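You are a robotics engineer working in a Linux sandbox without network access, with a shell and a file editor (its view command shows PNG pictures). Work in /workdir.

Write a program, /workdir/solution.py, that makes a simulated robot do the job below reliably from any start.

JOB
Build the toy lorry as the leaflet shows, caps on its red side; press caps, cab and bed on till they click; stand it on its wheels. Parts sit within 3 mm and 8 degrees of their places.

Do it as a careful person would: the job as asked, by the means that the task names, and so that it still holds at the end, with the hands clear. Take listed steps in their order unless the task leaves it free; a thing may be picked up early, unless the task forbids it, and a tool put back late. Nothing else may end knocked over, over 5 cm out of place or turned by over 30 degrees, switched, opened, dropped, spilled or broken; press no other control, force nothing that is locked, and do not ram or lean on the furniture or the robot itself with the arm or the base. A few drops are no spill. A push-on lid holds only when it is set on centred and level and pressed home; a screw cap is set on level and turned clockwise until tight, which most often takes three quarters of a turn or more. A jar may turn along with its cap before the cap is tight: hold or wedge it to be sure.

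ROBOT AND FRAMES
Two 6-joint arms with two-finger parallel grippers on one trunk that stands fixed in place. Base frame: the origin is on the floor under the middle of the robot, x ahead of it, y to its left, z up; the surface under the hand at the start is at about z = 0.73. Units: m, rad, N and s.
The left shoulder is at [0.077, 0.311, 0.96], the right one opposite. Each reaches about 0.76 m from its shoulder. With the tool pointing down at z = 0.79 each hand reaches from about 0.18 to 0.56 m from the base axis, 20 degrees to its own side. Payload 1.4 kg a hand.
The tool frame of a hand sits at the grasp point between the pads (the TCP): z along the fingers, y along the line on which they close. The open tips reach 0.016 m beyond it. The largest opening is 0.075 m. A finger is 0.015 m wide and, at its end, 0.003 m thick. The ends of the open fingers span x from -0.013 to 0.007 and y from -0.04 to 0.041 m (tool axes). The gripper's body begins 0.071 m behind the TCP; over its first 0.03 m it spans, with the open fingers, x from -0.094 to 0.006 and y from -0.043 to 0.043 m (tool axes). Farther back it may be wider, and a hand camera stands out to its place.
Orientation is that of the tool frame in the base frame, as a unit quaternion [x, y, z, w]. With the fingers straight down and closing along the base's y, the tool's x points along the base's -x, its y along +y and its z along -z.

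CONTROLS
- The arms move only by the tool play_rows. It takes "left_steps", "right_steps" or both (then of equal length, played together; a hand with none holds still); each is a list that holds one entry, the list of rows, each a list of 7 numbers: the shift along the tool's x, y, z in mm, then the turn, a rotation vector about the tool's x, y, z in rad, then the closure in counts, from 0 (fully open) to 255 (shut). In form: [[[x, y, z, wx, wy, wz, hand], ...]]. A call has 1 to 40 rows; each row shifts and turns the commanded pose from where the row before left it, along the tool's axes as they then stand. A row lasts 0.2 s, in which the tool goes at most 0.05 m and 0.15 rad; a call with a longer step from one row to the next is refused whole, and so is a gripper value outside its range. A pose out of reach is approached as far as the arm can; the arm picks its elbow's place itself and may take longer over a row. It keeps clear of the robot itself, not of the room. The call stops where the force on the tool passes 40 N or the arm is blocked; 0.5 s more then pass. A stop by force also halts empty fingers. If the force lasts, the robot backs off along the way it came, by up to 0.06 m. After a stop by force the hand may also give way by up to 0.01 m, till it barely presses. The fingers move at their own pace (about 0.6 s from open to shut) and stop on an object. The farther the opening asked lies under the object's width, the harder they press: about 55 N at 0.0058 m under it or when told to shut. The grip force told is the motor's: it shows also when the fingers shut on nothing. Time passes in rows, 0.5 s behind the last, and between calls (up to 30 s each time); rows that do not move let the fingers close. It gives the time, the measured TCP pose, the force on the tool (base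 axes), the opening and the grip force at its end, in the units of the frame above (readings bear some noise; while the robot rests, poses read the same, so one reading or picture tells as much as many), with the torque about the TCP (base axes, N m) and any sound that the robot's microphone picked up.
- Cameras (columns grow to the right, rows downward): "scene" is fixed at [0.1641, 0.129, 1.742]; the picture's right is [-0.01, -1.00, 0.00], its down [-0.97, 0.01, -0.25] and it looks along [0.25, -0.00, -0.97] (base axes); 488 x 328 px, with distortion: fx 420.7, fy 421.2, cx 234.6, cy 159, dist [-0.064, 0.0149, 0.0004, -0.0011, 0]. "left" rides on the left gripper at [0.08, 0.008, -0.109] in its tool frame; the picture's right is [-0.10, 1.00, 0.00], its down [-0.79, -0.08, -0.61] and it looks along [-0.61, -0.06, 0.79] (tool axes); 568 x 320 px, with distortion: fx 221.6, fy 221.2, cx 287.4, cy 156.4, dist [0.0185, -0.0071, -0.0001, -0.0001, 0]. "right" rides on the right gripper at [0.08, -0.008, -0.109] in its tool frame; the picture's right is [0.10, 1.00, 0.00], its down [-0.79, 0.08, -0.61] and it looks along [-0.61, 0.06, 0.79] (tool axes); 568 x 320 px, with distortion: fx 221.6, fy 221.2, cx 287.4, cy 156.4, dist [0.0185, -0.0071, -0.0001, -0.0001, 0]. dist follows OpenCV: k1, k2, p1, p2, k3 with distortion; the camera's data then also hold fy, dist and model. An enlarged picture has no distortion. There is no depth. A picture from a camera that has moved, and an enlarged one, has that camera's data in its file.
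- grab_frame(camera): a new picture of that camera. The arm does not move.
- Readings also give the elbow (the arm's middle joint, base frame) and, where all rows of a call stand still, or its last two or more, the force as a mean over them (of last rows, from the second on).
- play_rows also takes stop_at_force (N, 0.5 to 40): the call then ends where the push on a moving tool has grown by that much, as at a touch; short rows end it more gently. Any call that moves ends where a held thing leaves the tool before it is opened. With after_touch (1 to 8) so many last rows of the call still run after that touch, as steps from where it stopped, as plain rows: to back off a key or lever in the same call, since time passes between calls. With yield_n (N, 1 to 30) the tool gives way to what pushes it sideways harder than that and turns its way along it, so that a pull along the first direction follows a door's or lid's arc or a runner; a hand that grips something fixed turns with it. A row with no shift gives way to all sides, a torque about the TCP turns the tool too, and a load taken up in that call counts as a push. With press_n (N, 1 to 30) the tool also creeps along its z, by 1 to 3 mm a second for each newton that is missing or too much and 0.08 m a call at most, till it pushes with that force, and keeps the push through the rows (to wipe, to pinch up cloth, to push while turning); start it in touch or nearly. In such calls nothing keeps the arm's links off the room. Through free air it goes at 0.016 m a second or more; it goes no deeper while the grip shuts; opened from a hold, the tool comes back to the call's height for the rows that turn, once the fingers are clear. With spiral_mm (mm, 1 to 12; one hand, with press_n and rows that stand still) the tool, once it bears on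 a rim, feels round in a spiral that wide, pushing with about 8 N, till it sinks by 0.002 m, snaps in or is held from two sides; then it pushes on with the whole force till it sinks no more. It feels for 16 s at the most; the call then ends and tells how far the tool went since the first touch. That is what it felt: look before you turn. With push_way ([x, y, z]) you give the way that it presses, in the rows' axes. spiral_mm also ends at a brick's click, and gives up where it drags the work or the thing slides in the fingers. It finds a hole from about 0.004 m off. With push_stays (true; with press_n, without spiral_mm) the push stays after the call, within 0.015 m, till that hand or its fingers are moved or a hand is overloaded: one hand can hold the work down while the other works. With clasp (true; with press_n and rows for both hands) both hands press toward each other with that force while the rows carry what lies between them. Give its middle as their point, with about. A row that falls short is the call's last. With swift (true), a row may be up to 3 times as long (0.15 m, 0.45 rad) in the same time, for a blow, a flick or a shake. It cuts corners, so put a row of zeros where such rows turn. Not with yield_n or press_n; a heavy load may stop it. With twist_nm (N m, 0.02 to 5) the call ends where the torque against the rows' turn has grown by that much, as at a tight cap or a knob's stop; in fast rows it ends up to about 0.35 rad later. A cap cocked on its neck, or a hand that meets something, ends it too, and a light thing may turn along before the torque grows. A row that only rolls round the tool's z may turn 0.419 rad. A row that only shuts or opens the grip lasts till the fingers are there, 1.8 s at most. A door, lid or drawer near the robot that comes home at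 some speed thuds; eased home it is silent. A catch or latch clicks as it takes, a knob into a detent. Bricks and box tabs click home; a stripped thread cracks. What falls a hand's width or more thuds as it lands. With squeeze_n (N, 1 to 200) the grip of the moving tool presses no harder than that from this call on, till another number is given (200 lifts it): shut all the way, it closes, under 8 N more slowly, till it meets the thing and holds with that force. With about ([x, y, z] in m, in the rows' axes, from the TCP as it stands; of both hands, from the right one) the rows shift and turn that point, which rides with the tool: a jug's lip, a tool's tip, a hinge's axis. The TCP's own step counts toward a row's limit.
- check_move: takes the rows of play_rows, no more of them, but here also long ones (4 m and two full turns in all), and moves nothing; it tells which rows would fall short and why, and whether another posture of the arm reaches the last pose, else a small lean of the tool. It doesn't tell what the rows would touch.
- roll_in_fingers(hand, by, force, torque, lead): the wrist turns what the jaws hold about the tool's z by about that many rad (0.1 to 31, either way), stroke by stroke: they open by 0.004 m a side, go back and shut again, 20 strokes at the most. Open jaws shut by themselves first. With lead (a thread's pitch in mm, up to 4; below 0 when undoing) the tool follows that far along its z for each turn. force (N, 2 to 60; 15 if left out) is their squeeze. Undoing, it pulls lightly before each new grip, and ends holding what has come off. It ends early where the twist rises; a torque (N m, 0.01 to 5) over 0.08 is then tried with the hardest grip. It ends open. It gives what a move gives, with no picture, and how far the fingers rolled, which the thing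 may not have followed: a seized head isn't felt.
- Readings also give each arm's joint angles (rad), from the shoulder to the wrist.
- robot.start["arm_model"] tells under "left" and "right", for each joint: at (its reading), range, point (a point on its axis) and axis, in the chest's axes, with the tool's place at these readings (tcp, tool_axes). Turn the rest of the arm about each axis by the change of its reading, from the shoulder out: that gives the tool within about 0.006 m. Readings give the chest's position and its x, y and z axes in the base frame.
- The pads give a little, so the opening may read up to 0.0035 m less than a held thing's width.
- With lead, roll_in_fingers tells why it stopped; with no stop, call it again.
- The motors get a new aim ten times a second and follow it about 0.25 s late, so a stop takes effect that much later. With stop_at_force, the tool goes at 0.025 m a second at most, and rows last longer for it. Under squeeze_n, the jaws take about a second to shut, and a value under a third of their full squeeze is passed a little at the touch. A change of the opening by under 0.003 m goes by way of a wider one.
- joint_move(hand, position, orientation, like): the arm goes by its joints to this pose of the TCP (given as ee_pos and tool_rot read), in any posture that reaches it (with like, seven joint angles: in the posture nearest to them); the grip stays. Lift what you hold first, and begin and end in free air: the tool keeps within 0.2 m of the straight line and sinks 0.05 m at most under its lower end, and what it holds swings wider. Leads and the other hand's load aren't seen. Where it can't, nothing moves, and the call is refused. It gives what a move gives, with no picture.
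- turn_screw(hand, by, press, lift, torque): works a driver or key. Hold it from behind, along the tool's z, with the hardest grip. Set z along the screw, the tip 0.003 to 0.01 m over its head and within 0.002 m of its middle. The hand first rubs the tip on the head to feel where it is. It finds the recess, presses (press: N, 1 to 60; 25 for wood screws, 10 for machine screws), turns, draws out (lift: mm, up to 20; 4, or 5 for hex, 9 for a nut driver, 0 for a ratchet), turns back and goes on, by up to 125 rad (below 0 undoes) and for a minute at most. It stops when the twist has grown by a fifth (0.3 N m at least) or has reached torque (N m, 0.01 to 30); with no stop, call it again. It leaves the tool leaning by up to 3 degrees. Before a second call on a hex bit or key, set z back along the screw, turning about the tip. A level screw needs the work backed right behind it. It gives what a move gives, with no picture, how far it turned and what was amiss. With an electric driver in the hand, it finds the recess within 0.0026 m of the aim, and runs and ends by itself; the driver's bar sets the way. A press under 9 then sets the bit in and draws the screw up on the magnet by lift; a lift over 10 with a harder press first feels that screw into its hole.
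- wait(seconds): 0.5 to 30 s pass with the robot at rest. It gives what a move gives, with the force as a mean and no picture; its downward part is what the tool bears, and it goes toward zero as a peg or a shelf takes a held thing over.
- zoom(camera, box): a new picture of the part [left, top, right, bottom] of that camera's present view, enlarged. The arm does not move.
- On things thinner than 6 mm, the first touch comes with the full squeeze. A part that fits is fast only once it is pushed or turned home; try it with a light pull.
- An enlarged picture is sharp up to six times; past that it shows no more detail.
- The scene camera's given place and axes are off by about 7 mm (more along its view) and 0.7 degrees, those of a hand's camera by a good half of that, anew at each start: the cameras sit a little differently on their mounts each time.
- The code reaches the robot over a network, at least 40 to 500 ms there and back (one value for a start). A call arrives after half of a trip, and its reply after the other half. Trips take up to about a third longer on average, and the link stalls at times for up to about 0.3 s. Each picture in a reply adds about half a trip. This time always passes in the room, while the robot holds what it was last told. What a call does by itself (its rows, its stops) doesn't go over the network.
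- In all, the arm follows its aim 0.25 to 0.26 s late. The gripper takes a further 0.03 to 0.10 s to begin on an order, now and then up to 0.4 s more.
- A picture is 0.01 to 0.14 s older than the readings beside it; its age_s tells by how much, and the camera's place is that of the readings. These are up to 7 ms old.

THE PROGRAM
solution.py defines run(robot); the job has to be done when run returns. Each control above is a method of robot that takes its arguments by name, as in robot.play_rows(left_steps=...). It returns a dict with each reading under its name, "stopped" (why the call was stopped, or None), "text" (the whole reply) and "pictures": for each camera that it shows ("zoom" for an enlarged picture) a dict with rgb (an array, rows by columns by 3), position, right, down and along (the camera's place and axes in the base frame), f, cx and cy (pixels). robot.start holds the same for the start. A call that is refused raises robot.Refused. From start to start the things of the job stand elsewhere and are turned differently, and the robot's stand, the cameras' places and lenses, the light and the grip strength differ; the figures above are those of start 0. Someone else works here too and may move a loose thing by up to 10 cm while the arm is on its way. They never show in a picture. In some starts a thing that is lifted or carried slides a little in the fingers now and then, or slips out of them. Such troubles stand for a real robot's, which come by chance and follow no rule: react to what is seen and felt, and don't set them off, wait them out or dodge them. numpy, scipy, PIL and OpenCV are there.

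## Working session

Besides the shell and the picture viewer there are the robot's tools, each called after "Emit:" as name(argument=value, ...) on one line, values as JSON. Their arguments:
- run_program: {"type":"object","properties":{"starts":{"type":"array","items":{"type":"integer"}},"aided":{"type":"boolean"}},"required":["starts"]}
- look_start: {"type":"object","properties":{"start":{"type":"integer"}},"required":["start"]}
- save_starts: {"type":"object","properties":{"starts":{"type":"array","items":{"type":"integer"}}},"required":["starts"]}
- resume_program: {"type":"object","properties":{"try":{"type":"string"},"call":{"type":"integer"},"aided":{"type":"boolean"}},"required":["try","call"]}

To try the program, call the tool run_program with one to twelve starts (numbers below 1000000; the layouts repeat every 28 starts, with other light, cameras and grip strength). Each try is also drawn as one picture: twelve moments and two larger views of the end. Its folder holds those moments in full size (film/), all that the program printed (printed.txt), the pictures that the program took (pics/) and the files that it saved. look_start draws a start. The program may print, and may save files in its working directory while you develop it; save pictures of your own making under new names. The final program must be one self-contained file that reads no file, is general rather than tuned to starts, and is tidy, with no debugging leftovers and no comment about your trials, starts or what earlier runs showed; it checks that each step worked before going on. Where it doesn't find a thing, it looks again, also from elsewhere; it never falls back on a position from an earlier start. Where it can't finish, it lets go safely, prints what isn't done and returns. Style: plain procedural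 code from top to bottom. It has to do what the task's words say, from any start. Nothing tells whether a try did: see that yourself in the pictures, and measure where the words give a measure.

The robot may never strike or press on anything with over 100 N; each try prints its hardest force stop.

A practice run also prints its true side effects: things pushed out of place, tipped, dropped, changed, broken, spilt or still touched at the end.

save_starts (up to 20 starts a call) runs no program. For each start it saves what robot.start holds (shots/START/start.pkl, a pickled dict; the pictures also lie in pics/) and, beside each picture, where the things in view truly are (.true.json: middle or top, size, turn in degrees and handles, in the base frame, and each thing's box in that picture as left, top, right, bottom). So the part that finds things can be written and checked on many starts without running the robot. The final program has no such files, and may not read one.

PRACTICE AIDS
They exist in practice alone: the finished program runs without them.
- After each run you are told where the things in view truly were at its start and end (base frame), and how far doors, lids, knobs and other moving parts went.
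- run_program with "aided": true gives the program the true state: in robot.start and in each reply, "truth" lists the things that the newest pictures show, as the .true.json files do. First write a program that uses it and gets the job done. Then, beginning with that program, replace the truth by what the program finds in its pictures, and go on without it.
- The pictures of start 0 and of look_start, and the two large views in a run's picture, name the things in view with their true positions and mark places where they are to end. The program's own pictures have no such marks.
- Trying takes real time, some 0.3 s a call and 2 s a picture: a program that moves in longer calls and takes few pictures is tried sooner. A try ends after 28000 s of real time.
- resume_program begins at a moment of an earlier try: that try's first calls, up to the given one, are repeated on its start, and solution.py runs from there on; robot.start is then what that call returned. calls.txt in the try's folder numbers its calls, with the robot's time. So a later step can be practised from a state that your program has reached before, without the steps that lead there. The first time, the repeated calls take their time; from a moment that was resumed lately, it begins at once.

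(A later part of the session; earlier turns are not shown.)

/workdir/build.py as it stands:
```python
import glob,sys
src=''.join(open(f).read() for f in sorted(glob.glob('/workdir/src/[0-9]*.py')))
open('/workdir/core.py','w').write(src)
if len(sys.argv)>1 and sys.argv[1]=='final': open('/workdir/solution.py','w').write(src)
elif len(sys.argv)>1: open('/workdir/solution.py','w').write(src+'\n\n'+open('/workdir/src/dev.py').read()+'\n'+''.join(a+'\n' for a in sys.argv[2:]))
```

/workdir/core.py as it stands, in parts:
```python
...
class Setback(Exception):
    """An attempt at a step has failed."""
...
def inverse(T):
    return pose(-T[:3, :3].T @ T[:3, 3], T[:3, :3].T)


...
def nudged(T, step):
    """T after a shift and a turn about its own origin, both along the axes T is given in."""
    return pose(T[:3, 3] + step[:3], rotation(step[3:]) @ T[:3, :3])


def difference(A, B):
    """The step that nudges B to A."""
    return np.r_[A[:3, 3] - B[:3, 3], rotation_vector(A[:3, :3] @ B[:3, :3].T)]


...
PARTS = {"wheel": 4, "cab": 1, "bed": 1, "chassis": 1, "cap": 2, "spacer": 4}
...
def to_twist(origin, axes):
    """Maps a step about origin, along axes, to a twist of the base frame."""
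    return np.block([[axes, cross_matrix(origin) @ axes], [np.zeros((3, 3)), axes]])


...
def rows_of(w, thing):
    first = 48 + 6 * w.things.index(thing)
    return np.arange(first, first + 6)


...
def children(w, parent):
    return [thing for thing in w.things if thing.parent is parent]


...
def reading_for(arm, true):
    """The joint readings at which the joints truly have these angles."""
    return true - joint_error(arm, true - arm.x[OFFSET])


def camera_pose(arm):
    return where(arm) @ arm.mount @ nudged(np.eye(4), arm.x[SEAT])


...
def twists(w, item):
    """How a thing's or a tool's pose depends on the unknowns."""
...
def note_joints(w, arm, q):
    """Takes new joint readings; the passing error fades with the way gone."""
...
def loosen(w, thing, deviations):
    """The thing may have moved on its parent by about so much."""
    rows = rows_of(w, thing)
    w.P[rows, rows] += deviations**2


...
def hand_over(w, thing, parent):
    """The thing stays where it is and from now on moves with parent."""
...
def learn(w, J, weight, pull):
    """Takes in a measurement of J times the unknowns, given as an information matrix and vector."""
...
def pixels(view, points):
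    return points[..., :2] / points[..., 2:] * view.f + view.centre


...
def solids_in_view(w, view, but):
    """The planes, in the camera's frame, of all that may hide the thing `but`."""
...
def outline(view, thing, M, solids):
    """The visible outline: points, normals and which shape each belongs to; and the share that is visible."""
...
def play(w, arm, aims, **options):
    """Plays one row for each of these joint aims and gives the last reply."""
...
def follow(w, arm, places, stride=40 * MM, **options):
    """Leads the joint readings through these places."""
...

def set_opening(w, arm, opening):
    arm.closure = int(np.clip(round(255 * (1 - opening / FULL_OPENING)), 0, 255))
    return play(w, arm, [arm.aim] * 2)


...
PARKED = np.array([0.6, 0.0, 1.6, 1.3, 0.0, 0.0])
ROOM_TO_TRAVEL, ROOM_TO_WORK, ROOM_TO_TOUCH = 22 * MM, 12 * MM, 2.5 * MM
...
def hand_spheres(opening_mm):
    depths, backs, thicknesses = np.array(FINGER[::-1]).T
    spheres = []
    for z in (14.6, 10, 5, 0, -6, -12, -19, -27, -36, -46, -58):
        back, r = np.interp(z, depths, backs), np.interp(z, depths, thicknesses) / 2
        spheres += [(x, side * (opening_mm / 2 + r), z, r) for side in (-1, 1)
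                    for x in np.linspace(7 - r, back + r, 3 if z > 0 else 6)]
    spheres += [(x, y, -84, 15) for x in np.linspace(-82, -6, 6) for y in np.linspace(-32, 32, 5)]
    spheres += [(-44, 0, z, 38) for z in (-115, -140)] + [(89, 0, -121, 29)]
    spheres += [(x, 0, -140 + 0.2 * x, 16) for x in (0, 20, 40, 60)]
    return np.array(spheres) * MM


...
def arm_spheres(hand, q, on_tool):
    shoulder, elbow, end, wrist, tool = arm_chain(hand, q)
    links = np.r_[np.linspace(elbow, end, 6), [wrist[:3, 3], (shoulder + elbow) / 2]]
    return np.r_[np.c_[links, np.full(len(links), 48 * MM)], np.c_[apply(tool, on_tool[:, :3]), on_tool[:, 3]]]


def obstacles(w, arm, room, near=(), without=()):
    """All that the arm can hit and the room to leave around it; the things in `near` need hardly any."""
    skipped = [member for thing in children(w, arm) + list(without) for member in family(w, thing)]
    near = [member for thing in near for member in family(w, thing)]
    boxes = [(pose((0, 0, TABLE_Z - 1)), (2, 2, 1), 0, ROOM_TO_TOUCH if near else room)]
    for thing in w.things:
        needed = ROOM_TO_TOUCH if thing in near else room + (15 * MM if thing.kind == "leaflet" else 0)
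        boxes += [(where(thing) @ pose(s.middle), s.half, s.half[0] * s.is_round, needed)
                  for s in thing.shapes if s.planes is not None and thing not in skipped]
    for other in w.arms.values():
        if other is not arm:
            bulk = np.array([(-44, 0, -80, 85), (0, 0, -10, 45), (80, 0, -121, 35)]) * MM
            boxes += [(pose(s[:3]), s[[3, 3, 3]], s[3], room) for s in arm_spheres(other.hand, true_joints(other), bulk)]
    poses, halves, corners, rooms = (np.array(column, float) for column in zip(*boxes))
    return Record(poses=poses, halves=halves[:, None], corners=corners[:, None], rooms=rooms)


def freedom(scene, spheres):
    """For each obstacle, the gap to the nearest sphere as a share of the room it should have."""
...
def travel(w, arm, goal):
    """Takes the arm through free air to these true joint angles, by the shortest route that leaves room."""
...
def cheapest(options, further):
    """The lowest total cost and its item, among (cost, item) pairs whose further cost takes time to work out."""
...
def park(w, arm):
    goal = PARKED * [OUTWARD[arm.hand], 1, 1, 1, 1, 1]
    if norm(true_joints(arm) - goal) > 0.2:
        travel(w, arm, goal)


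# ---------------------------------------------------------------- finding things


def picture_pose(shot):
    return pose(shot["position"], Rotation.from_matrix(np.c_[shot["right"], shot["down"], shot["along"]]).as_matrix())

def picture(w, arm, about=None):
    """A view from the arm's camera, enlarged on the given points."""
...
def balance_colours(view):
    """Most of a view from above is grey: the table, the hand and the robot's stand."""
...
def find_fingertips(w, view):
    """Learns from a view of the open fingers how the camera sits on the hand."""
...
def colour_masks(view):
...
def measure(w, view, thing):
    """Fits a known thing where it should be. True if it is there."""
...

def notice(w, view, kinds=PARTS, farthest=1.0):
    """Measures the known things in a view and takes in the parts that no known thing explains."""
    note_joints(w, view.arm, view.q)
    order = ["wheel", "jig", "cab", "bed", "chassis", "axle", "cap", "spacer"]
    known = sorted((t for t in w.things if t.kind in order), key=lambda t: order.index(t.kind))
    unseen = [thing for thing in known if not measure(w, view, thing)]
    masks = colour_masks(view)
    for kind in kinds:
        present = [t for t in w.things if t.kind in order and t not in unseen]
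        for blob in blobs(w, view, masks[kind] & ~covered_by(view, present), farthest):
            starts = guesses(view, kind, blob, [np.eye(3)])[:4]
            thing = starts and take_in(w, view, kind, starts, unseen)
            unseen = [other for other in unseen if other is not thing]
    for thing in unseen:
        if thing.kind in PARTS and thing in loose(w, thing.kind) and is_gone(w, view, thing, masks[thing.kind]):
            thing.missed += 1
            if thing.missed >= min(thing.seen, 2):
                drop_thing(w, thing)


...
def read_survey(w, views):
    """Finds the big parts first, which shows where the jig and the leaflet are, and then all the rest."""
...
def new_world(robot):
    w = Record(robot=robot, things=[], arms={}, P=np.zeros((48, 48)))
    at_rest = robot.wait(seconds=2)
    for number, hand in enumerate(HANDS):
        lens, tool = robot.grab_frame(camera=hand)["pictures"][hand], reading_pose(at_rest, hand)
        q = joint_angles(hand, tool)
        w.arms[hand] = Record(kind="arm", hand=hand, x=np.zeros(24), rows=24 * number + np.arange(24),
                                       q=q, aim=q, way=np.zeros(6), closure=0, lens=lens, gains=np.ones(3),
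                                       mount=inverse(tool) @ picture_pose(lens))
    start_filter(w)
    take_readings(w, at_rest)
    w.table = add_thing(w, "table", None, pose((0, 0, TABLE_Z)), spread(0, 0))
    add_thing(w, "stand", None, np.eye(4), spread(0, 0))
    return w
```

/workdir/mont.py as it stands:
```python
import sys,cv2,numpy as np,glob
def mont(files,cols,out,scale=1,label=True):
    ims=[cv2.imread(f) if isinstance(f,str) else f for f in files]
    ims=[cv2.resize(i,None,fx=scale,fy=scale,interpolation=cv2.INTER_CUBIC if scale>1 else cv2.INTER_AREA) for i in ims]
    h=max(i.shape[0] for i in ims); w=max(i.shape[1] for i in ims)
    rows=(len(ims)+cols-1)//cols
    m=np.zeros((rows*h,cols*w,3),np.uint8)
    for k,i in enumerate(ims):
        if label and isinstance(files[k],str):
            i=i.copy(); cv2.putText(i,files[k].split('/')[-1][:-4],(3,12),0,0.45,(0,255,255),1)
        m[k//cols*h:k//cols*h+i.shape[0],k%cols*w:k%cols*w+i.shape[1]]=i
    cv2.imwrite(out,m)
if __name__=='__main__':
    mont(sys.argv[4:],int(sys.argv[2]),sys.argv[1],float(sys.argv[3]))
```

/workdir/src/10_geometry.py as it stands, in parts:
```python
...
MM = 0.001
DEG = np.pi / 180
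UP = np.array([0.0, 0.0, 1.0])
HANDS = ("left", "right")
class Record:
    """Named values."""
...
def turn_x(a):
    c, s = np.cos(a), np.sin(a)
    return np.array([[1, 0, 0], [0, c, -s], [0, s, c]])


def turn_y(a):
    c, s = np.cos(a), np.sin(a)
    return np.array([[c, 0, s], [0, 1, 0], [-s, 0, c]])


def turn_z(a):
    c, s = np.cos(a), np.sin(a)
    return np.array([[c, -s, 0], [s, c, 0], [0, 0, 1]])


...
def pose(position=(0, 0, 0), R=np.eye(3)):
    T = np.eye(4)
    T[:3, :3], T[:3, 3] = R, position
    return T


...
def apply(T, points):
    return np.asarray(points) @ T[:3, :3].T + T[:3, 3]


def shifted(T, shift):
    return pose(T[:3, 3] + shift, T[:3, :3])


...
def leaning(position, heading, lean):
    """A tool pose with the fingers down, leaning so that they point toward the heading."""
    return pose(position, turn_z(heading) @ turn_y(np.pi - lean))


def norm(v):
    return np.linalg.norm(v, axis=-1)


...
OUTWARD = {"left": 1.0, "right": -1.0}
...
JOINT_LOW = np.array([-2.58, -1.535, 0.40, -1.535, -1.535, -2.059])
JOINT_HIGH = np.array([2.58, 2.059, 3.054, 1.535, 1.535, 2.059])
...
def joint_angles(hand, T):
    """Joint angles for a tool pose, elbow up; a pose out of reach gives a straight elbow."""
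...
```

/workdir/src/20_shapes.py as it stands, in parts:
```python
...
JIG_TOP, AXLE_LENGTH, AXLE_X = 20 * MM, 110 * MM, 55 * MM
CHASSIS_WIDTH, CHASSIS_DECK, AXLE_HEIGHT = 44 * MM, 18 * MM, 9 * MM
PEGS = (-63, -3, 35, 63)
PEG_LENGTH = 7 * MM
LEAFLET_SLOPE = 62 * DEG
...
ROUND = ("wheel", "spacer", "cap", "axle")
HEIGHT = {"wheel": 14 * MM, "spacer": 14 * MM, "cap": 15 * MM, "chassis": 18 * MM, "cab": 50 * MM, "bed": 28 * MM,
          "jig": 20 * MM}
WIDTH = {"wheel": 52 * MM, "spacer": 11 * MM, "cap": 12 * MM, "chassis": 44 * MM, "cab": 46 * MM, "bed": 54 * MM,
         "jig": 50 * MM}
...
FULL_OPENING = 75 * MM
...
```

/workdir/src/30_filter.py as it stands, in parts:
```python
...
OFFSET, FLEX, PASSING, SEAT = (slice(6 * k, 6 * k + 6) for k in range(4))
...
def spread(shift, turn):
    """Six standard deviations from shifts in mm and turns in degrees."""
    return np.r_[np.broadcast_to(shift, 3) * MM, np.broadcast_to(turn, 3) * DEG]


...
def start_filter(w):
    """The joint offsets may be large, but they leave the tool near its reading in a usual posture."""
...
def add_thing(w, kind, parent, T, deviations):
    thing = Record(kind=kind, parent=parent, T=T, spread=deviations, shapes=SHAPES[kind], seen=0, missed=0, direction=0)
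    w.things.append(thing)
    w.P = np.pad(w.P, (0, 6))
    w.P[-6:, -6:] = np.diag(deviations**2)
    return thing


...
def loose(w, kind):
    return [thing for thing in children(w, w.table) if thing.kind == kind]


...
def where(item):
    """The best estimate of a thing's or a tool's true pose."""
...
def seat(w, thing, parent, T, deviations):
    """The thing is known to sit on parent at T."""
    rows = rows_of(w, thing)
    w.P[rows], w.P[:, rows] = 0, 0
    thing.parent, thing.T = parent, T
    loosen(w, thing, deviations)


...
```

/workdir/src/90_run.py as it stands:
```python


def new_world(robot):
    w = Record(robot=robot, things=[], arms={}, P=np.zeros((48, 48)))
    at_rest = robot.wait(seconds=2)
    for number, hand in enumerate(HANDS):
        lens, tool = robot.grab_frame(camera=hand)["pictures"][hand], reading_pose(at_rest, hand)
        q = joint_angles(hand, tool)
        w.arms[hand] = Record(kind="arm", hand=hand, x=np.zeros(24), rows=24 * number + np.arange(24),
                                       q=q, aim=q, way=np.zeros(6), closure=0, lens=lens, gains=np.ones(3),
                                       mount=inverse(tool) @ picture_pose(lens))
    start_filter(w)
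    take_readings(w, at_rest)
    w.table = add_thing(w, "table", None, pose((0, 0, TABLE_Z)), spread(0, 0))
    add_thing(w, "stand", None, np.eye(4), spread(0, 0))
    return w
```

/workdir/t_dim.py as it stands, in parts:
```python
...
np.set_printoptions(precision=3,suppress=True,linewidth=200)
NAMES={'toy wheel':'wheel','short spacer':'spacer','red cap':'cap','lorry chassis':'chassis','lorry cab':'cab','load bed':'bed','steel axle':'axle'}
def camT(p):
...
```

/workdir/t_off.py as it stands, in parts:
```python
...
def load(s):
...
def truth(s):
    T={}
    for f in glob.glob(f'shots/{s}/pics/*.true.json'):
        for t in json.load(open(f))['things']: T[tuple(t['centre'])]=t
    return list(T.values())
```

View /workdir/runs/013_start7/film.png

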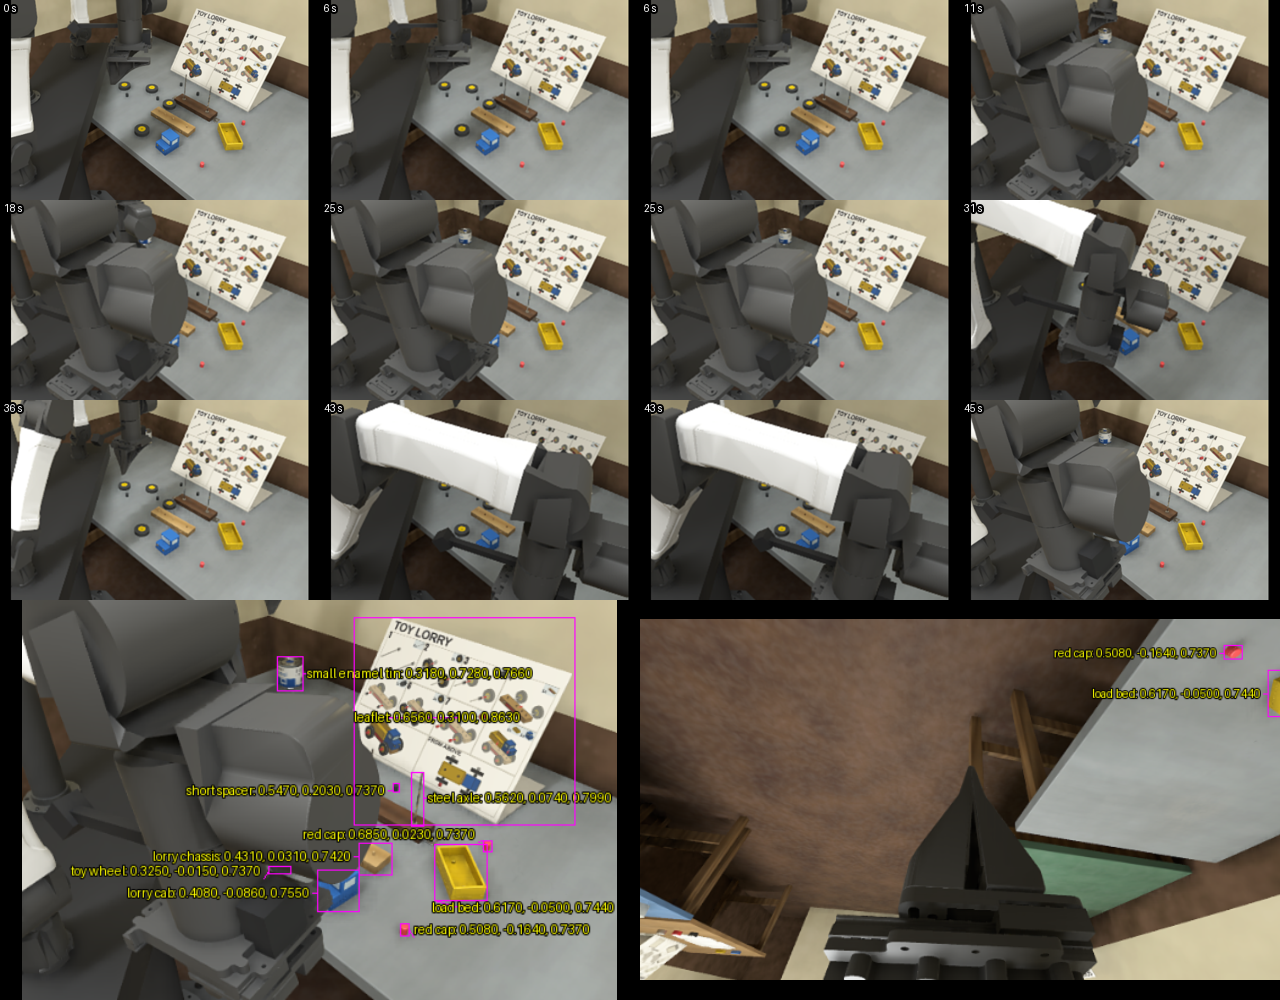

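```bash
cd /workdir && cat > src/70_planning.py <<'E'


# ---------------------------------------------------------------- choosing a grip and a posture
# A place lists the poses on its parent at which a part may end, each with a cost. From `rise` above
# them the part is clear of the axle or the pegs; it may be let go up to `slide` above them.

PINCH = np.array([1.5, 0, 10]) * MM
FINGER_ENDS = np.array([(7, 0, 16), (-4.9, 0, 16), (-9, 0, 7)]) * MM
BEST_UP = leaning((0, 0, 0), 0, 15 * DEG)[2, :3]
SPARE_OPENING, RELEASE_OPENING = 20 * MM, 10 * MM
LOOK_HEIGHT = 35 * MM


def turns(kind):
    """The turns about its own z that leave a part looking the same."""
    step = 15 if kind in ROUND else 180 if kind == "bed" else 360
    return [pose(R=turn_z(angle * DEG)) for angle in range(0, 360, step)]


def pinches(kind):
    """Frames on a part along whose y the fingers can close, each with the width there and a cost."""
    if kind in ROUND:
        return [(pose((0, 0, HEIGHT[kind] / 2)), WIDTH[kind], 0)]
    height, along = {"chassis": (9, (0, -15, 15)), "cab": (27, (0,)), "bed": (21, (0, -36, 36))}[kind]
    return [(pose((x * MM, 0, height * MM)), WIDTH[kind], (x / 12)**2) for x in along]


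def grips(w, thing):
    """Ways to hold a thing as it lies: the tool's pose on it, the width, and a cost."""
    up, found = where(thing)[2, :3].round(), []
    floor = (np.vstack([s.points for s in thing.shapes]) @ up).min() + (3.5 if thing.kind == "cap" else 2.5) * MM
    for (frame, width, cost), side, lean in itertools.product(pinches(thing.kind), (0, np.pi), range(-180, 180, 10)):
        T = frame @ leaning((0, 0, 0), side, lean * DEG) @ pose(-PINCH)
        if thing.parent is not w.table:
            found += [Record(T=T, width=width, cost=cost)] * (abs(lean) < 70)
        elif T[:3, 2] @ up < -0.5:
            low = (apply(T, FINGER_ENDS) @ up).min()
            found.append(Record(T=shifted(T, max(floor - low, 0) * up), width=width, cost=cost))
    return found


def strain(arm, T):
    """A cost that grows as a joint nears its end; endless where the arm cannot reach T."""
    q = joint_angles(arm.hand, T)
    read = q - arm.x[OFFSET]
    room = np.minimum(np.minimum(q, read) - JOINT_LOW, JOINT_HIGH - np.maximum(q, read)) - [0, 0, 0, 0, 0.12, 0]
    return np.inf if room.min() < 0.03 else np.sum(0.12 / room)


def crowding(scene, arm, T, on_tool):
    """A cost that grows as the arm at T comes near things; endless where it may touch them."""
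    free = freedom(scene, arm_spheres(arm.hand, joint_angles(arm.hand, T), on_tool))
    return np.inf if free.min() < 0.35 else 15 * np.sum(np.maximum(1 - free, 0)**2)


def best_stance(arm, scene, on_tool, options, rise, slide=0.0):
    """The cheapest of these (cost, tool pose, item) for coming straight down: its cost, item and lowest height."""
    stances = []
    for cost, T, item in options:
        cost += 3 * norm(T[2, :3] - BEST_UP)**2 + strain(arm, shifted(T, (rise + LOOK_HEIGHT) * UP)) / 2
        for height in np.arange(0, slide + MM, 6 * MM) if cost < np.inf else []:
            stances.append((cost + height / (15 * MM) + strain(arm, shifted(T, height * UP)) / 2, (T, item, height)))
    cost, stance = cheapest(stances, lambda stance: path_crowding(scene, arm, on_tool, stance[0], stance[2], rise))
    return (cost, None, None) if stance is None else (cost, *stance[1:])


def path_crowding(scene, arm, on_tool, T, low, rise):
    worst = 0
    for height in np.linspace(low, rise + LOOK_HEIGHT, 2 + int(rise / (25 * MM))):
        worst = max(worst, crowding(scene, arm, shifted(T, height * UP), on_tool))
        if worst == np.inf:
            break
    return worst


def wide_enough(width, spare):
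    return min(width + spare, FULL_OPENING)


def plan_pick(w, arm, thing, grip, scene):
    """The cost of taking the thing with this grip, and the turn of the thing that it is best applied to."""
    T, spare = where(thing), SPARE_OPENING if thing.parent is w.table else RELEASE_OPENING
    options = [(0, T @ turn @ grip.T, turn) for turn in turns(thing.kind) if (T @ turn)[2, :3] @ T[2, :3] > 0.99]
    on_tool = hand_spheres(round(wide_enough(grip.width, spare) / MM))
    if thing.parent is w.table:
        return best_stance(arm, scene, on_tool, options, HEIGHT[thing.kind])[:2]
    return best_stance(arm, scene, on_tool, options, -LOOK_HEIGHT)[:2]


def plan_put(w, arm, place, grip, scene):
    """The cost of bringing a part held with this grip to the place, its pose there, and the height to let go at."""
    frame = where(place.parent)
    on_tool = hand_spheres(round(wide_enough(grip.width, RELEASE_OPENING) / MM))
    options = [(cost, frame @ T @ grip.T, T) for cost, T in place.poses]
    return best_stance(arm, scene, on_tool, options, place.rise, place.slide)


def plan_move(w, thing, place, without=()):
    """The cheapest way for one arm to take the thing to the place: its cost, and the arm, grip and turn."""
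    options, scenes = [], {}
    for arm in w.arms.values():
        at_thing = obstacles(w, arm, ROOM_TO_WORK, [thing if thing.parent is w.table else w.jig], without)
        scenes[arm.hand] = obstacles(w, arm, ROOM_TO_WORK, place.near, [thing, *without])
        for grip in grips(w, thing):
            cost, turn = plan_pick(w, arm, thing, grip, at_thing)
            options.append((cost + grip.cost + 0.7 * (arm is not w.busy), (arm, grip, turn)))
    return cheapest(options, lambda option: plan_put(w, option[0], place, option[1], scenes[option[0].hand])[0])


# ---------------------------------------------------------------- the places of the parts


def place_on_axle(w, kind, axle, height):
    ends = [np.eye(4)] if kind == "cap" else [np.eye(4), pose((0, 0, HEIGHT[kind]), turn_y(np.pi))]
    poses = [(0, pose((0, 0, height)) @ turn @ end) for turn in turns(kind) for end in ends]
    rise = AXLE_LENGTH - height
    return Record(kind=kind, parent=axle, poses=poses, near=[w.jig], rise=rise, clicks=kind == "cap",
                  slide=0 if kind == "cap" else np.clip(rise - 25 * MM, 0, 42 * MM))


def place_for_chassis(w, height):
    red_side_up = pose((0, -AXLE_HEIGHT, JIG_TOP + height + CHASSIS_WIDTH / 2), turn_x(-np.pi / 2))
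    return Record(kind="chassis", parent=w.jig, poses=[(0, pose(R=turn_z(a)) @ red_side_up) for a in (0, np.pi)],
                  near=[w.jig], rise=AXLE_LENGTH - height, slide=30 * MM, clicks=False)


def place_on_deck(chassis, kind):
    x = np.mean(PEGS[2:] if kind == "cab" else PEGS[:2]) * MM
    return Record(kind=kind, parent=chassis, poses=[(0, pose((x, 0, CHASSIS_DECK)) @ turn) for turn in turns(kind)],
                  near=[chassis], rise=PEG_LENGTH, slide=0, clicks=True)
E
cat > t_plan.py <<'E'
from t_off import *
import time
def truth_world(s):
    w=Record(things=[],arms={},P=np.zeros((48,48)),busy=None)
    for k,h in enumerate(HANDS):
        w.arms[h]=Record(kind='arm',hand=h,x=np.zeros(24),rows=np.arange(24)+24*k,q=PARKED*[OUTWARD[h],1,1,1,1,1],opening=0.0)
    start_filter(w); w.table=add_thing(w,'table',None,pose((0,0,.73)),spread(0,0)); add_thing(w,'stand',None,np.eye(4),spread(0,0))
    T=truth(s); ax=[t for t in T if t['name']=='steel axle']; c=np.mean([t['centre'] for t in ax],0)
    w.jig=add_thing(w,'jig',w.table,pose((c[0],c[1],0),turn_z(ax[0]['yaw']*DEG)),spread(0,0))
    w.axles=[add_thing(w,'axle',w.jig,pose((x*AXLE_X,0,JIG_TOP)),spread(0,0)) for x in (-1,1)]
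    add_thing(w,'leaflet',w.table,w.jig.T@pose((0,0.13,0),turn_x(LEAFLET_SLOPE)),spread(0,0))
    for t in T:
        k=NAMES.get(t['name'])
        if k and k!='axle': add_thing(w,k,w.table,pose((*t['centre'][:2],0),turn_z(t['yaw']*DEG)),spread(0,0))
    return w
def lean_of(T): return np.arctan2(-T[2,0],-T[2,2])/DEG
if __name__=='__main__':
  for s in [int(a) for a in sys.argv[1:]] or range(14):
    w=truth_world(s); t0=time.time(); out=[]
    h=0
    for kind in ['wheel','spacer','chassis','spacer','wheel','cap']:
        places=[place_for_chassis(w,h)] if kind=='chassis' else [place_on_axle(w,kind,a,h) for a in w.axles]
        h+=CHASSIS_WIDTH if kind=='chassis' else HEIGHT[kind]
        for p in places:
            if not loose(w,kind): out.append('-'); continue
            plans={}
            def f(t): plans[t]=plan_move(w,t,p); return plans[t][0]
            c,t=cheapest([(20*norm(where(t)[:2,3]-where(w.jig)[:2,3]),t) for t in loose(w,kind)],f)
            if t is None:
                t=loose(w,kind)[0]; out.append('%s:NONE'%kind[:3]); seat(w,t,p.parent,p.poses[0][1],spread(0,0)); continue
            arm,g,turn=plans[t][1]
            c2,T,hh=plan_put(w,arm,p,g,obstacles(w,arm,ROOM_TO_WORK,p.near,[t]))
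            out.append('%s:%s%.0f/l%.0f/h%.0f'%(kind[:3],arm.hand[0].upper(),plans[t][0],lean_of(where(t)@turn@g.T),hh/MM)); w.busy=arm
            seat(w,t,p.parent,T,spread(0,0))
    print(s,' '.join(out),'%.0fs'%(time.time()-t0))
E
python3 build.py && nproc && for s in 0 1 2 3 4 5 6 7 8 9 10 11 12 13; do echo $s; done | OMP_NUM_THREADS=1 xargs -P 4 -n 1 python3 t_plan.py
```

```text
2
3 whe:L3/l30/h12 whe:L2/l40/h0 spa:L1/l30/h0 spa:L2/l40/h0 cha:L8/l0/h6 spa:L1/l30/h0 spa:L2/l40/h0 whe:L2/l30/h0 whe:NONE cap:L2/l30/h0 cap:L2/l40/h0 7s
1 whe:L3/l40/h0 whe:L3/l40/h0 spa:L1/l30/h0 spa:L2/l30/h0 cha:R9/l10/h6 spa:L12/l-30/h0 - whe:L1/l20/h0 whe:L1/l20/h0 cap:L1/l20/h0 cap:R2/l20/h0 8s
0 whe:L3/l40/h0 whe:L2/l40/h0 spa:L2/l30/h0 spa:L1/l30/h0 cha:R13/l20/h18 spa:L2/l20/h0 spa:L2/l20/h0 whe:L1/l20/h0 whe:L1/l30/h0 cap:L1/l20/h0 cap:R2/l30/h0 8s
2 whe:L3/l40/h0 whe:R3/l40/h0 spa:R2/l30/h0 spa:R2/l30/h0 cha:L9/l10/h0 spa:R2/l30/h0 spa:R2/l30/h0 whe:R2/l30/h0 whe:NONE cap:R2/l30/h0 cap:R1/l20/h0 10s
5 whe:L3/l40/h0 whe:L2/l40/h0 spa:L2/l30/h0 spa:R2/l30/h0 cha:L9/l0/h0 spa:R2/l30/h0 - whe:L2/l20/h0 whe:L2/l40/h0 cap:R2/l30/h0 cap:R1/l20/h0 7s
4 whe:L3/l40/h0 whe:R3/l40/h0 spa:R2/l30/h0 spa:R1/l30/h0 cha:R9/l30/h0 spa:L2/l30/h0 spa:R3/l40/h0 whe:L2/l30/h0 whe:L3/l40/h0 cap:L2/l30/h0 cap:R2/l30/h0 9s
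6 whe:R3/l40/h0 whe:L3/l40/h0 spa:L1/l30/h0 spa:L2/l30/h0 cha:L10/l0/h12 spa:L1/l20/h0 - whe:L1/l20/h0 whe:L2/l30/h0 cap:L1/l20/h0 cap:R2/l20/h0 9s
7 whe:L3/l40/h0 whe:L2/l40/h0 spa:L1/l30/h0 spa:L2/l30/h0 cha:L8/l20/h0 spa:L1/l20/h0 spa:L2/l30/h0 whe:L1/l20/h0 whe:L2/l30/h0 cap:R3/l40/h0 cap:NONE 11s
8 whe:NONE whe:NONE spa:NONE spa:NONE cha:R8/l20/h0 spa:NONE spa:NONE whe:NONE whe:NONE cap:NONE cap:NONE 8s
10 whe:R3/l30/h12 whe:R3/l40/h0 spa:R2/l30/h0 spa:R1/l30/h0 cha:L8/l20/h0 spa:L2/l40/h0 spa:NONE whe:L2/l40/h0 whe:NONE cap:R2/l30/h0 cap:R4/l-10/h0 7s
9 whe:L3/l40/h0 whe:L2/l40/h0 spa:L2/l30/h0 spa:L2/l30/h0 cha:R9/l10/h0 spa:L2/l20/h0 spa:L1/l30/h0 whe:L1/l20/h0 whe:L2/l20/h0 cap:L1/l20/h0 cap:R2/l30/h0 11s
11 whe:L3/l40/h0 whe:NONE spa:L1/l30/h0 spa:NONE cha:L12/l-30/h30 spa:L2/l30/h0 - whe:L2/l30/h0 whe:NONE cap:R3/l40/h0 cap:NONE 7s
12 whe:L3/l40/h0 whe:L3/l40/h0 spa:L1/l30/h0 spa:R2/l30/h0 cha:L9/l0/h0 spa:L1/l20/h0 spa:R3/l20/h0 whe:L2/l20/h0 whe:L2/l40/h0 cap:L1/l30/h0 cap:R2/l20/h0 6s
13 whe:L3/l40/h0 whe:L2/l40/h0 spa:L2/l30/h0 spa:R2/l20/h6 cha:L9/l10/h6 spa:L2/l30/h0 spa:L3/l40/h0 whe:L1/l20/h0 whe:R6/l-30/h0 cap:R1/l20/h0 cap:R1/l20/h0 8s
```

```bash
cd /workdir && python3 - <<'E'
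import re
def sub(f,a,b,n=1):
    s=open(f).read(); assert a in s,(f,a); open(f,'w').write(s.replace(a,b,n))
# tidy record continuation indents later
sub('src/55_room.py','[(89, 0, -121, 29)]','[(89, 0, -121, 21)]')
sub('src/55_room.py','''    for other in w.arms.values():
        if other is not arm:
''','''    for other in w.arms.values():
        if other is not arm and not near:
''')
sub('src/70_planning.py','cost += 3 * norm','cost += 8 * norm')
sub('src/70_planning.py',"for (frame, width, cost), side, lean in itertools.product(pinches(thing.kind), (0, np.pi), range(-180, 180, 10)):",
 "for (frame, width, cost), side, lean in itertools.product(pinches(thing.kind), (0, np.pi), LEANS):")
sub('src/70_planning.py',"LOOK_HEIGHT = 35 * MM\n","LOOK_HEIGHT = 35 * MM\nLEANS = [*range(-180, 180, 10), 45, 55]\n")
sub('src/50_motion.py','''def set_opening(''','''def glide(w, arm, goal, **options):
    """Moves the tool along a straight line to this true pose."""
    start = where(arm)
    step = difference(goal, start)
    count = 1 + int(max(norm(step[:3]) / (10 * MM), norm(step[3:]) / 0.1))
    poses = [nudged(start, step * share) for share in np.linspace(0, 1, count + 1)[1:]]
    return follow(w, arm, [reading_for(arm, joint_angles(arm.hand, T)) for T in poses], **options)


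def set_opening(''')
sub('src/60_looking.py','''def notice(w, view, kinds=PARTS, farthest=1.0):
    """Measures the known things in a view and takes in the parts that no known thing explains."""
    note_joints(w, view.arm, view.q)
    order = ["wheel", "jig", "cab", "bed", "chassis", "axle", "cap", "spacer"]
    known = sorted((t for t in w.things if t.kind in order), key=lambda t: order.index(t.kind))
    unseen = [thing for thing in known if not measure(w, view, thing)]
    masks = colour_masks(view)
    for kind in kinds:
        present = [t for t in w.things if t.kind in order and t not in unseen]
''','''def measure_all(w, view):
    """Measures the known things in a view, the plainest first, and gives those that are there."""
    note_joints(w, view.arm, view.q)
    return [thing for kind in PLAINEST_FIRST for thing in w.things if thing.kind == kind and measure(w, view, thing)]


def notice(w, view, kinds=PARTS, farthest=1.0):
    """Measures the known things in a view and takes in the parts that no known thing explains."""
    seen = measure_all(w, view)
    unseen = [t for t in children(w, w.table) if t.kind in PLAINEST_FIRST and t not in seen and not children(w, t)]
    masks = colour_masks(view)
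    for kind in kinds:
        present = [t for t in w.things if t.kind in PLAINEST_FIRST and t not in unseen]
''')
sub('src/60_looking.py','''# ---------------------------------------------------------------- finding things

''','''# ---------------------------------------------------------------- finding things

PLAINEST_FIRST = ("wheel", "jig", "cab", "bed", "chassis", "axle", "cap", "spacer")

''')
E
cat > src/65_survey.py <<'E'


# ---------------------------------------------------------------- looking round

NEAR_LOOK, FAR_LOOK = (0.1, 1.8, 1.42), (0.55, 1.15, 1.42)
FIRST_LOOKS = [(12, NEAR_LOOK, 0), (-22, NEAR_LOOK, 0)] + [(swing, FAR_LOOK, 0) for swing in (-55, -28, -2, 24)]
FURTHER_LOOKS = [(swing, FAR_LOOK, roll) for swing in (-42, -15, 12) for roll in (-80, 80)] + [
    (swing, NEAR_LOOK, roll) for swing in (-45, 0, 40) for roll in (-70, 70)]


def look_posture(arm, look):
    swing, reach, roll = look
    return np.r_[swing * DEG * OUTWARD[arm.hand], reach, 0, roll * DEG]


def call_on(w, arm):
    """Parks the other arm, so that this one has the table to itself."""
    for other in w.arms.values():
        if other is not arm:
            park(w, other)
    w.busy = arm


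def learn_camera(w, arm):
    """Finds the camera's colour cast, and its seat from a look at the open fingers."""
    tips = np.array([(7, y, z) for y in (-55, 55) for z in (24, -30)]) * MM
    for look in FIRST_LOOKS:
        travel(w, arm, look_posture(arm, look))
        balance_colours(picture(w, arm))
        if find_fingertips(w, picture(w, arm, apply(where(arm), tips))):
            return
    raise Setback(f"the {arm.hand} camera does not show the fingers")


def survey(w):
    """Looks over the whole table with both hands and finds the jig and the parts."""
    views = []
    for arm in w.arms.values():
        call_on(w, arm)
        learn_camera(w, arm)
        set_opening(w, arm, 0)
    for looks in (FIRST_LOOKS, FURTHER_LOOKS):
        for arm in sorted(w.arms.values(), key=lambda arm: arm is not w.busy):
            call_on(w, arm)
            for look in looks:
                travel(w, arm, look_posture(arm, look))
                views.append(picture(w, arm))
        if read_survey(w, views):
            return
    raise Setback("the jig is not to be seen")
E
cat > src/80_handling.py <<'E'


# ---------------------------------------------------------------- taking and putting


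def corners_of(thing, T):
    return apply(T, np.vstack([s.points for s in thing.shapes]))


def align(w, arm, aim, about, height, tolerance, tries=1):
    """Brings the tool to this height above aim(), and looks and corrects until it is there. Gives what it saw."""
    for _ in range(tries):
        glide(w, arm, shifted(aim(), height * UP))
        seen = measure_all(w, picture(w, arm, about()))
        miss = difference(shifted(aim(), height * UP), where(arm))
        if norm(miss * (1, 1, 0.5, 0.03, 0.03, 0.04)) < tolerance:
            break
    return seen


def take_hold(w, arm, thing, grip):
    """The closing fingers have centred the thing and turned it square to them."""
    hand_over(w, thing, arm)
    loosen(w, thing, spread((0.3, 10, 0.3), (10, 0.7, 10)))
    bound = [1, 3, 5]
    weight = np.diag(spread(0.2, 0.3)[bound]**-2)
    miss = difference(inverse(grip.T), thing.T)[bound]
    learn(w, np.eye(len(w.P))[rows_of(w, thing)[bound]], weight, weight @ miss)


def pick(w, arm, thing, grip):
    def aim():
        return where(thing) @ grip.T

    def about():
        return corners_of(thing, where(thing))

    rise = HEIGHT[thing.kind]
    call_on(w, arm)
    set_opening(w, arm, wide_enough(grip.width, SPARE_OPENING))
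    travel(w, arm, joint_angles(arm.hand, shifted(aim(), (rise + LOOK_HEIGHT) * UP)))
    notice(w, picture(w, arm))
    if thing not in w.things or not measure(w, picture(w, arm, about()), thing):
        raise Setback(f"the {thing.kind} is not where it was")
    align(w, arm, aim, about, rise, 3 * MM, 2)
    align(w, arm, aim, about, 3 * MM, 3 * MM)
    align(w, arm, aim, about, 0, 1.5 * MM, 4)
    set_opening(w, arm, 0)
    if abs(arm.opening - grip.width + 1.5 * MM) > 3.5 * MM:
        raise Setback(f"the fingers missed the {thing.kind}")
    take_hold(w, arm, thing, grip)
    glide(w, arm, shifted(where(arm), (rise + 10 * MM) * UP))
    measure(w, picture(w, arm, about()), thing)


def put(w, arm, thing, place, width):
    def aim():
        return where(place.parent) @ seated @ inverse(thing.T)

    def about():
        return np.vstack([corners_of(thing, T) for T in (where(thing), where(place.parent) @ seated)])

    scene = obstacles(w, arm, ROOM_TO_WORK, place.near)
    _, seated, low = plan_put(w, arm, place, Record(T=inverse(thing.T), width=width), scene)
    travel(w, arm, joint_angles(arm.hand, shifted(aim(), (place.rise + LOOK_HEIGHT) * UP)))
    measure_all(w, picture(w, arm))
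    measure_all(w, picture(w, arm, about()))
    align(w, arm, aim, about, place.rise + 18 * MM, 2 * MM, 2)
    align(w, arm, aim, about, place.rise + 9 * MM, 1 * MM, 2)
    align(w, arm, aim, about, place.rise + 4 * MM, 0.8 * MM, 4)
    align(w, arm, aim, about, max(place.rise - 8 * MM, 0), 1)
    if place.clicks:
        play(w, arm, [arm.aim] * 10, press_n=25, push_way=(-where(arm)[2, :3]).tolist())
    else:
        align(w, arm, aim, about, low + 1 * MM, 1)
    set_opening(w, arm, wide_enough(width, RELEASE_OPENING))
    seat(w, thing, place.parent, seated, spread(0.3, (0.5, 0.5, 0)))
    glide(w, arm, shifted(where(arm), (place.rise - low + 20 * MM) * UP))
    measure_all(w, picture(w, arm, about()))


def fit_part(w, place):
    plans = {}

    def planned(thing):
        cost, plans[thing] = plan_move(w, thing, place)
        return cost

    options = [(20 * norm(where(thing)[:2, 3] - where(w.jig)[:2, 3]), thing) for thing in loose(w, place.kind)]
    _, thing = cheapest(options, planned)
    arm, grip, turn = plans[thing]
    thing.T = thing.T @ turn
    pick(w, arm, thing, grip)
    put(w, arm, thing, place, grip.width)
E
python3 - <<'E'
s=open('/workdir/src/90_run.py').read().replace("P=np.zeros((48, 48)))","P=np.zeros((48, 48)), busy=None)")
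open('/workdir/src/90_run.py','w').write(s)
E
cat > src/dev.py <<'E'
import pickle, time, base64, zlib, sys, traceback
np.set_printoptions(precision=1, suppress=True, linewidth=200)
NAMES={'toy wheel':'wheel','short spacer':'spacer','red cap':'cap','lorry chassis':'chassis','lorry cab':'cab','load bed':'bed','steel axle':'axle'}
DEV=Record(calls=0,truth=[],t=0,log=open('log.txt','w'),pics=0,texts=open('texts.txt','w'),shots=True)
def say(*a):
    print('%4d %5.0f'%(DEV.calls,DEV.t),*a,file=DEV.log,flush=True)
class Spy:
    def __init__(s,robot): s.r=robot; s.start=robot.start; s.Refused=robot.Refused
    def __getattr__(s,name):
        def call(**k):
            DEV.calls+=1
            r=getattr(s.r,name)(**k); DEV.t=r.get('t',DEV.t)
            if r.get('truth'): DEV.truth=r['truth']
            if name!='zoom': print(DEV.calls,name,{a:b for a,b in k.items() if 'steps' not in a},r['text'],file=DEV.texts,flush=True)
            if r.get('stopped'): say('STOPPED',r['stopped'])
            return r
        return call
def true_of(t):
    c=where(t)@np.r_[0,0,0.049 if t.kind=='axle' else 0.0125 if t.kind=='chassis' else HEIGHT[t.kind]/2,1]
    L=[x for x in DEV.truth if NAMES.get(x['name'])==t.kind]
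    if not L: return None,c[:3]
    return min(L,key=lambda x:norm(np.array(x['centre'])-c[:3])),c[:3]
def wrap(name,before=None,after=None):
    f=globals()[name]
    def g(*a,**k):
        if before: before(*a,**k)
        r=f(*a,**k)
        if after: after(r,*a,**k)
        return r
    globals()[name]=g
def dump(w,name):
    r=w.robot; w.robot=None
    pickle.dump((DEV.calls,w),open(name,'wb')); w.robot=r
def overlay(w,view):
    im=np.clip(255*(np.clip(view.rgb[:,:,::-1],0,255)/255)**0.7,0,255).astype(np.uint8).copy(); C=camera_pose(view.arm)
    for t in w.things:
        if t.kind in PLAINEST_FIRST and t.shapes:
            p,n,k,sh=outline(view,t,inverse(C)@where(t),solids_in_view(w,view,t))
            for u in pixels(view,p): cv2.circle(im,tuple(int(x) for x in np.rint(u)),1,(0,255,0),-1)
    cv2.putText(im,str(view.call),(3,14),0,0.5,(0,255,255),1)
    cv2.imwrite('o%04d.jpg'%view.call,im)
def _pic(v,w,arm,about=None): v.call=DEV.calls
wrap('picture',after=_pic)
FITS=[]
def _fit(r,w,view,thing,*a,**k): thing.last=r and (r.support,r.surprise,r.share)
wrap('fit',after=_fit)
def _ma(r,w,view):
    if DEV.shots and hasattr(w,'jig'): overlay(w,view)
    DEV.seen=' '.join('%s%s%.2f/%.1f'%(t.kind[:3],'+' if t in r else '-',*t.last[:2]) for t in w.things if getattr(t,'last',None) and t.last[2]>0.3)
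wrap('measure_all',after=_ma)
def _al(r,w,arm,aim,about,height,*a,**k):
    miss=difference(shifted(aim(),height*UP),where(arm)); s=''
    for t in children(w,arm):
        P=getattr(DEV,'place',None)
        if P is None or P.parent is w.table: continue
        J=np.linalg.solve(to_twist(where(t)[:3,3],np.eye(3)),twists(w,t)-twists(w,P.parent)); s+=' sd%s'%(np.sqrt(np.diag(J@w.P@J.T))[:3]/MM)
        o=P.parent if P.parent.kind!='jig' else w.axles[0]
        (a,ca),(b,cb)=true_of(t),true_of(o)
        if a and b: s+=' err%s tilt%s/%s'%(((ca-cb)-(np.array(a['centre'])-b['centre']))/MM,a['tilt'],b['tilt'])
    say(' align h%.0f miss'%(height/MM),miss[:3]/MM,miss[3:]/DEG,'F',arm.force,s,'|',DEV.seen)
wrap('align',after=_al)
def _pick(w,arm,thing,grip):
    T=where(thing)@grip.T
    say('PICK',thing.kind,arm.hand,where(thing)[:3,3]*1000,'lean %.0f'%(np.arctan2(-T[2,0],-T[2,2])/DEG),'q',joint_angles(arm.hand,T)/DEG)
def _picked(r,w,arm,thing,grip): say(' held',arm.opening/MM,difference(thing.T,inverse(grip.T))[:3]/MM,difference(thing.T,inverse(grip.T))[3:]/DEG,thing.last)
wrap('pick',_pick,_picked)
def _put(w,arm,thing,place,*a): DEV.place=place; say('PUT',thing.kind); dump(w,'w%04d.pkl'%DEV.calls)
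def _putd(r,w,*a): DEV.place=None; say(' done',DEV.seen,'cpu %.0f'%time.process_time())
wrap('put',_put,_putd)
def _fp(w,place): say('STEP',place.kind); dump(w,'w%04d.pkl'%DEV.calls)
wrap('fit_part',_fp)
def _sv(r,w): say('SURVEY',' '.join('%s%d(%.0f,%.0f)'%(t.kind[:3],t.seen,*(t.T[:2,3]*1000)) for t in children(w,w.table)))
wrap('survey',after=_sv)
E
cat > p_a.py <<'E'
def run(robot):
    w=new_world(Spy(robot)); survey(w)
    h=0
    for kind in ['wheel','spacer']:
        for a in w.axles: fit_part(w,place_on_axle(w,kind,a,h))
        h+=HEIGHT[kind]
    park(w,w.busy)
E
python3 build.py dev "$(cat p_a.py)" && python3 -c "import ast;ast.parse(open('solution.py').read())"; python3 -m pyflakes core.py 2>&1 | head
```

```text
python3.13: No module named pyflakes
```

Emit:
run_program(starts=[0], aided=true)

```text
start 0: the program crashed; ended at 40 s after 38 calls; force stops 0; side effects: none; picture: runs/014_start0/film.png
truly, at the start (base frame, m): lorry chassis middle [0.557, -0.081, 0.742], turned -95.0 degrees; steel axle middle [0.5, 0.115, 0.799], turned -90.0 degrees; toy wheel middle [0.386, 0.287, 0.737], turned 50.0 degrees; short spacer middle [0.525, 0.187, 0.737], turned 155.0 degrees; toy wheel middle [0.464, 0.497, 0.737], turned -38.0 degrees; short spacer middle [0.331, 0.445, 0.737], turned -121.0 degrees; steel axle middle [0.5, 0.005, 0.799], turned -90.0 degrees; toy wheel middle [0.284, 0.368, 0.737], turned -120.0 degrees; short spacer middle [0.548, 0.253, 0.737], turned 114.0 degrees; toy wheel middle [0.39, 0.05, 0.737], turned -10.0 degrees; short spacer middle [0.293, 0.287, 0.737], turned 14.0 degrees; red cap middle [0.235, -0.123, 0.737], turned -151.0 degrees; red cap middle [0.47, -0.187, 0.737], turned 27.0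 degrees; lorry cab middle [0.334, 0.167, 0.755], turned -44.0 degrees; load bed middle [0.321, -0.043, 0.744], turned -25.0 degrees
truly, at the end (base frame, m): lorry chassis middle [0.557, -0.081, 0.742], turned -95.0 degrees; steel axle middle [0.5, 0.115, 0.799], turned -90.0 degrees; toy wheel middle [0.386, 0.287, 0.737], turned 50.0 degrees; short spacer middle [0.525, 0.187, 0.737], turned 155.0 degrees; toy wheel middle [0.464, 0.497, 0.737], turned -38.0 degrees; short spacer middle [0.331, 0.445, 0.737], turned -121.0 degrees; steel axle middle [0.5, 0.005, 0.799], turned -90.0 degrees; toy wheel middle [0.284, 0.368, 0.737], turned -120.0 degrees; short spacer middle [0.548, 0.253, 0.737], turned 114.0 degrees; toy wheel middle [0.39, 0.05, 0.737], turned -10.0 degrees; short spacer middle [0.293, 0.287, 0.737], turned 14.0 degrees; red cap middle [0.235, -0.123, 0.737], turned -151.0 degrees; red cap middle [0.47, -0.187, 0.737], turned 27.0 degrees; lorry cab middle [0.334, 0.167, 0.755], turned -44.0 degrees; load bed middle [0.321, -0.043, 0.744], turned -25.0 degrees
Traceback (most recent call last):
  File "solution.py", line 1451, in run
    for a in w.axles: fit_part(w,place_on_axle(w,kind,a,h))
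                      ~~~~~~~~^^^^^^^^^^^^^^^^^^^^^^^^^^^^^
  File "solution.py", line 1398, in g
    if before: before(*a,**k)
               ~~~~~~^^^^^^^^
  File "solution.py", line 1442, in _fp
    def _fp(w,place): say('STEP',place.kind); dump(w,'w%04d.pkl'%DEV.calls)
                                              ~~~~^^^^^^^^^^^^^^^^^^^^^^^^^
  File "solution.py", line 1405, in dump
    pickle.dump((DEV.calls,w),open(name,'wb')); w.robot=r
    ~~~~~~~~~~~^^^^^^^^^^^^^^^^^^^^^^^^^^^^^^^
_pickle.PicklingError: Can't pickle <class '<run_path>.Record'>: import of module '<run_path>' failed
```

```bash
cd /workdir && python3 - <<'E'
s=open('src/dev.py').read()
s=s.replace("def say(*a):","""import types
sys.modules['rec']=types.ModuleType('rec'); sys.modules['rec'].Record=Record; Record.__module__='rec'
def restore(robot,path):
    DEV.calls,w=pickle.load(open(path,'rb')); w.robot=Spy(robot); return w
def say(*a):""",1)
open('src/dev.py','w').write(s)
E
python3 build.py dev "$(cat p_a.py)"
```

```text
(no output)
```

Emit:
run_program(starts=[0], aided=true)

```text
start 0: the program ran to its end; ended at 202 s after 186 calls; force stops 1, the hardest at 40 N; side effects: none; picture: runs/015_start0/film.png
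truly, at the start (base frame, m): lorry chassis middle [0.557, -0.081, 0.742], turned -95.0 degrees; steel axle middle [0.5, 0.115, 0.799], turned -90.0 degrees; toy wheel middle [0.386, 0.287, 0.737], turned 50.0 degrees; short spacer middle [0.525, 0.187, 0.737], turned 155.0 degrees; toy wheel middle [0.464, 0.497, 0.737], turned -38.0 degrees; short spacer middle [0.331, 0.445, 0.737], turned -121.0 degrees; steel axle middle [0.5, 0.005, 0.799], turned -90.0 degrees; toy wheel middle [0.284, 0.368, 0.737], turned -120.0 degrees; short spacer middle [0.548, 0.253, 0.737], turned 114.0 degrees; toy wheel middle [0.39, 0.05, 0.737], turned -10.0 degrees; short spacer middle [0.293, 0.287, 0.737], turned 14.0 degrees; red cap middle [0.235, -0.123, 0.737], turned -151.0 degrees; red cap middle [0.47, -0.187, 0.737], turned 27.0 degrees; lorry cab middle [0.334, 0.167, 0.755], turned -44.0 degrees; load bed middle [0.321, -0.043, 0.744], turned -25.0 degrees
truly, at the end (base frame, m): lorry chassis middle [0.557, -0.081, 0.742], turned -95.0 degrees; steel axle middle [0.5, 0.115, 0.799], turned -91.0 degrees; toy wheel middle [0.5, 0.115, 0.755], turned 20.0 degrees; short spacer middle [0.5, 0.005, 0.769], turned 128.0 degrees; toy wheel middle [0.464, 0.497, 0.737], turned -38.0 degrees; short spacer middle [0.331, 0.445, 0.737], turned -121.0 degrees; steel axle middle [0.5, 0.005, 0.799], turned -90.0 degrees; toy wheel middle [0.284, 0.368, 0.737], turned -120.0 degrees; short spacer middle [0.5, 0.115, 0.769], turned 83.0 degrees; toy wheel middle [0.5, 0.005, 0.755], turned 6.0 degrees; short spacer middle [0.293, 0.287, 0.737], turned 14.0 degrees; red cap middle [0.235, -0.123, 0.737], turned -151.0 degrees; red cap middle [0.47, -0.187, 0.737], turned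 27.0 degrees; lorry cab middle [0.334, 0.167, 0.755], turned -44.0 degrees; load bed middle [0.321, -0.043, 0.744], turned -25.0 degrees
```

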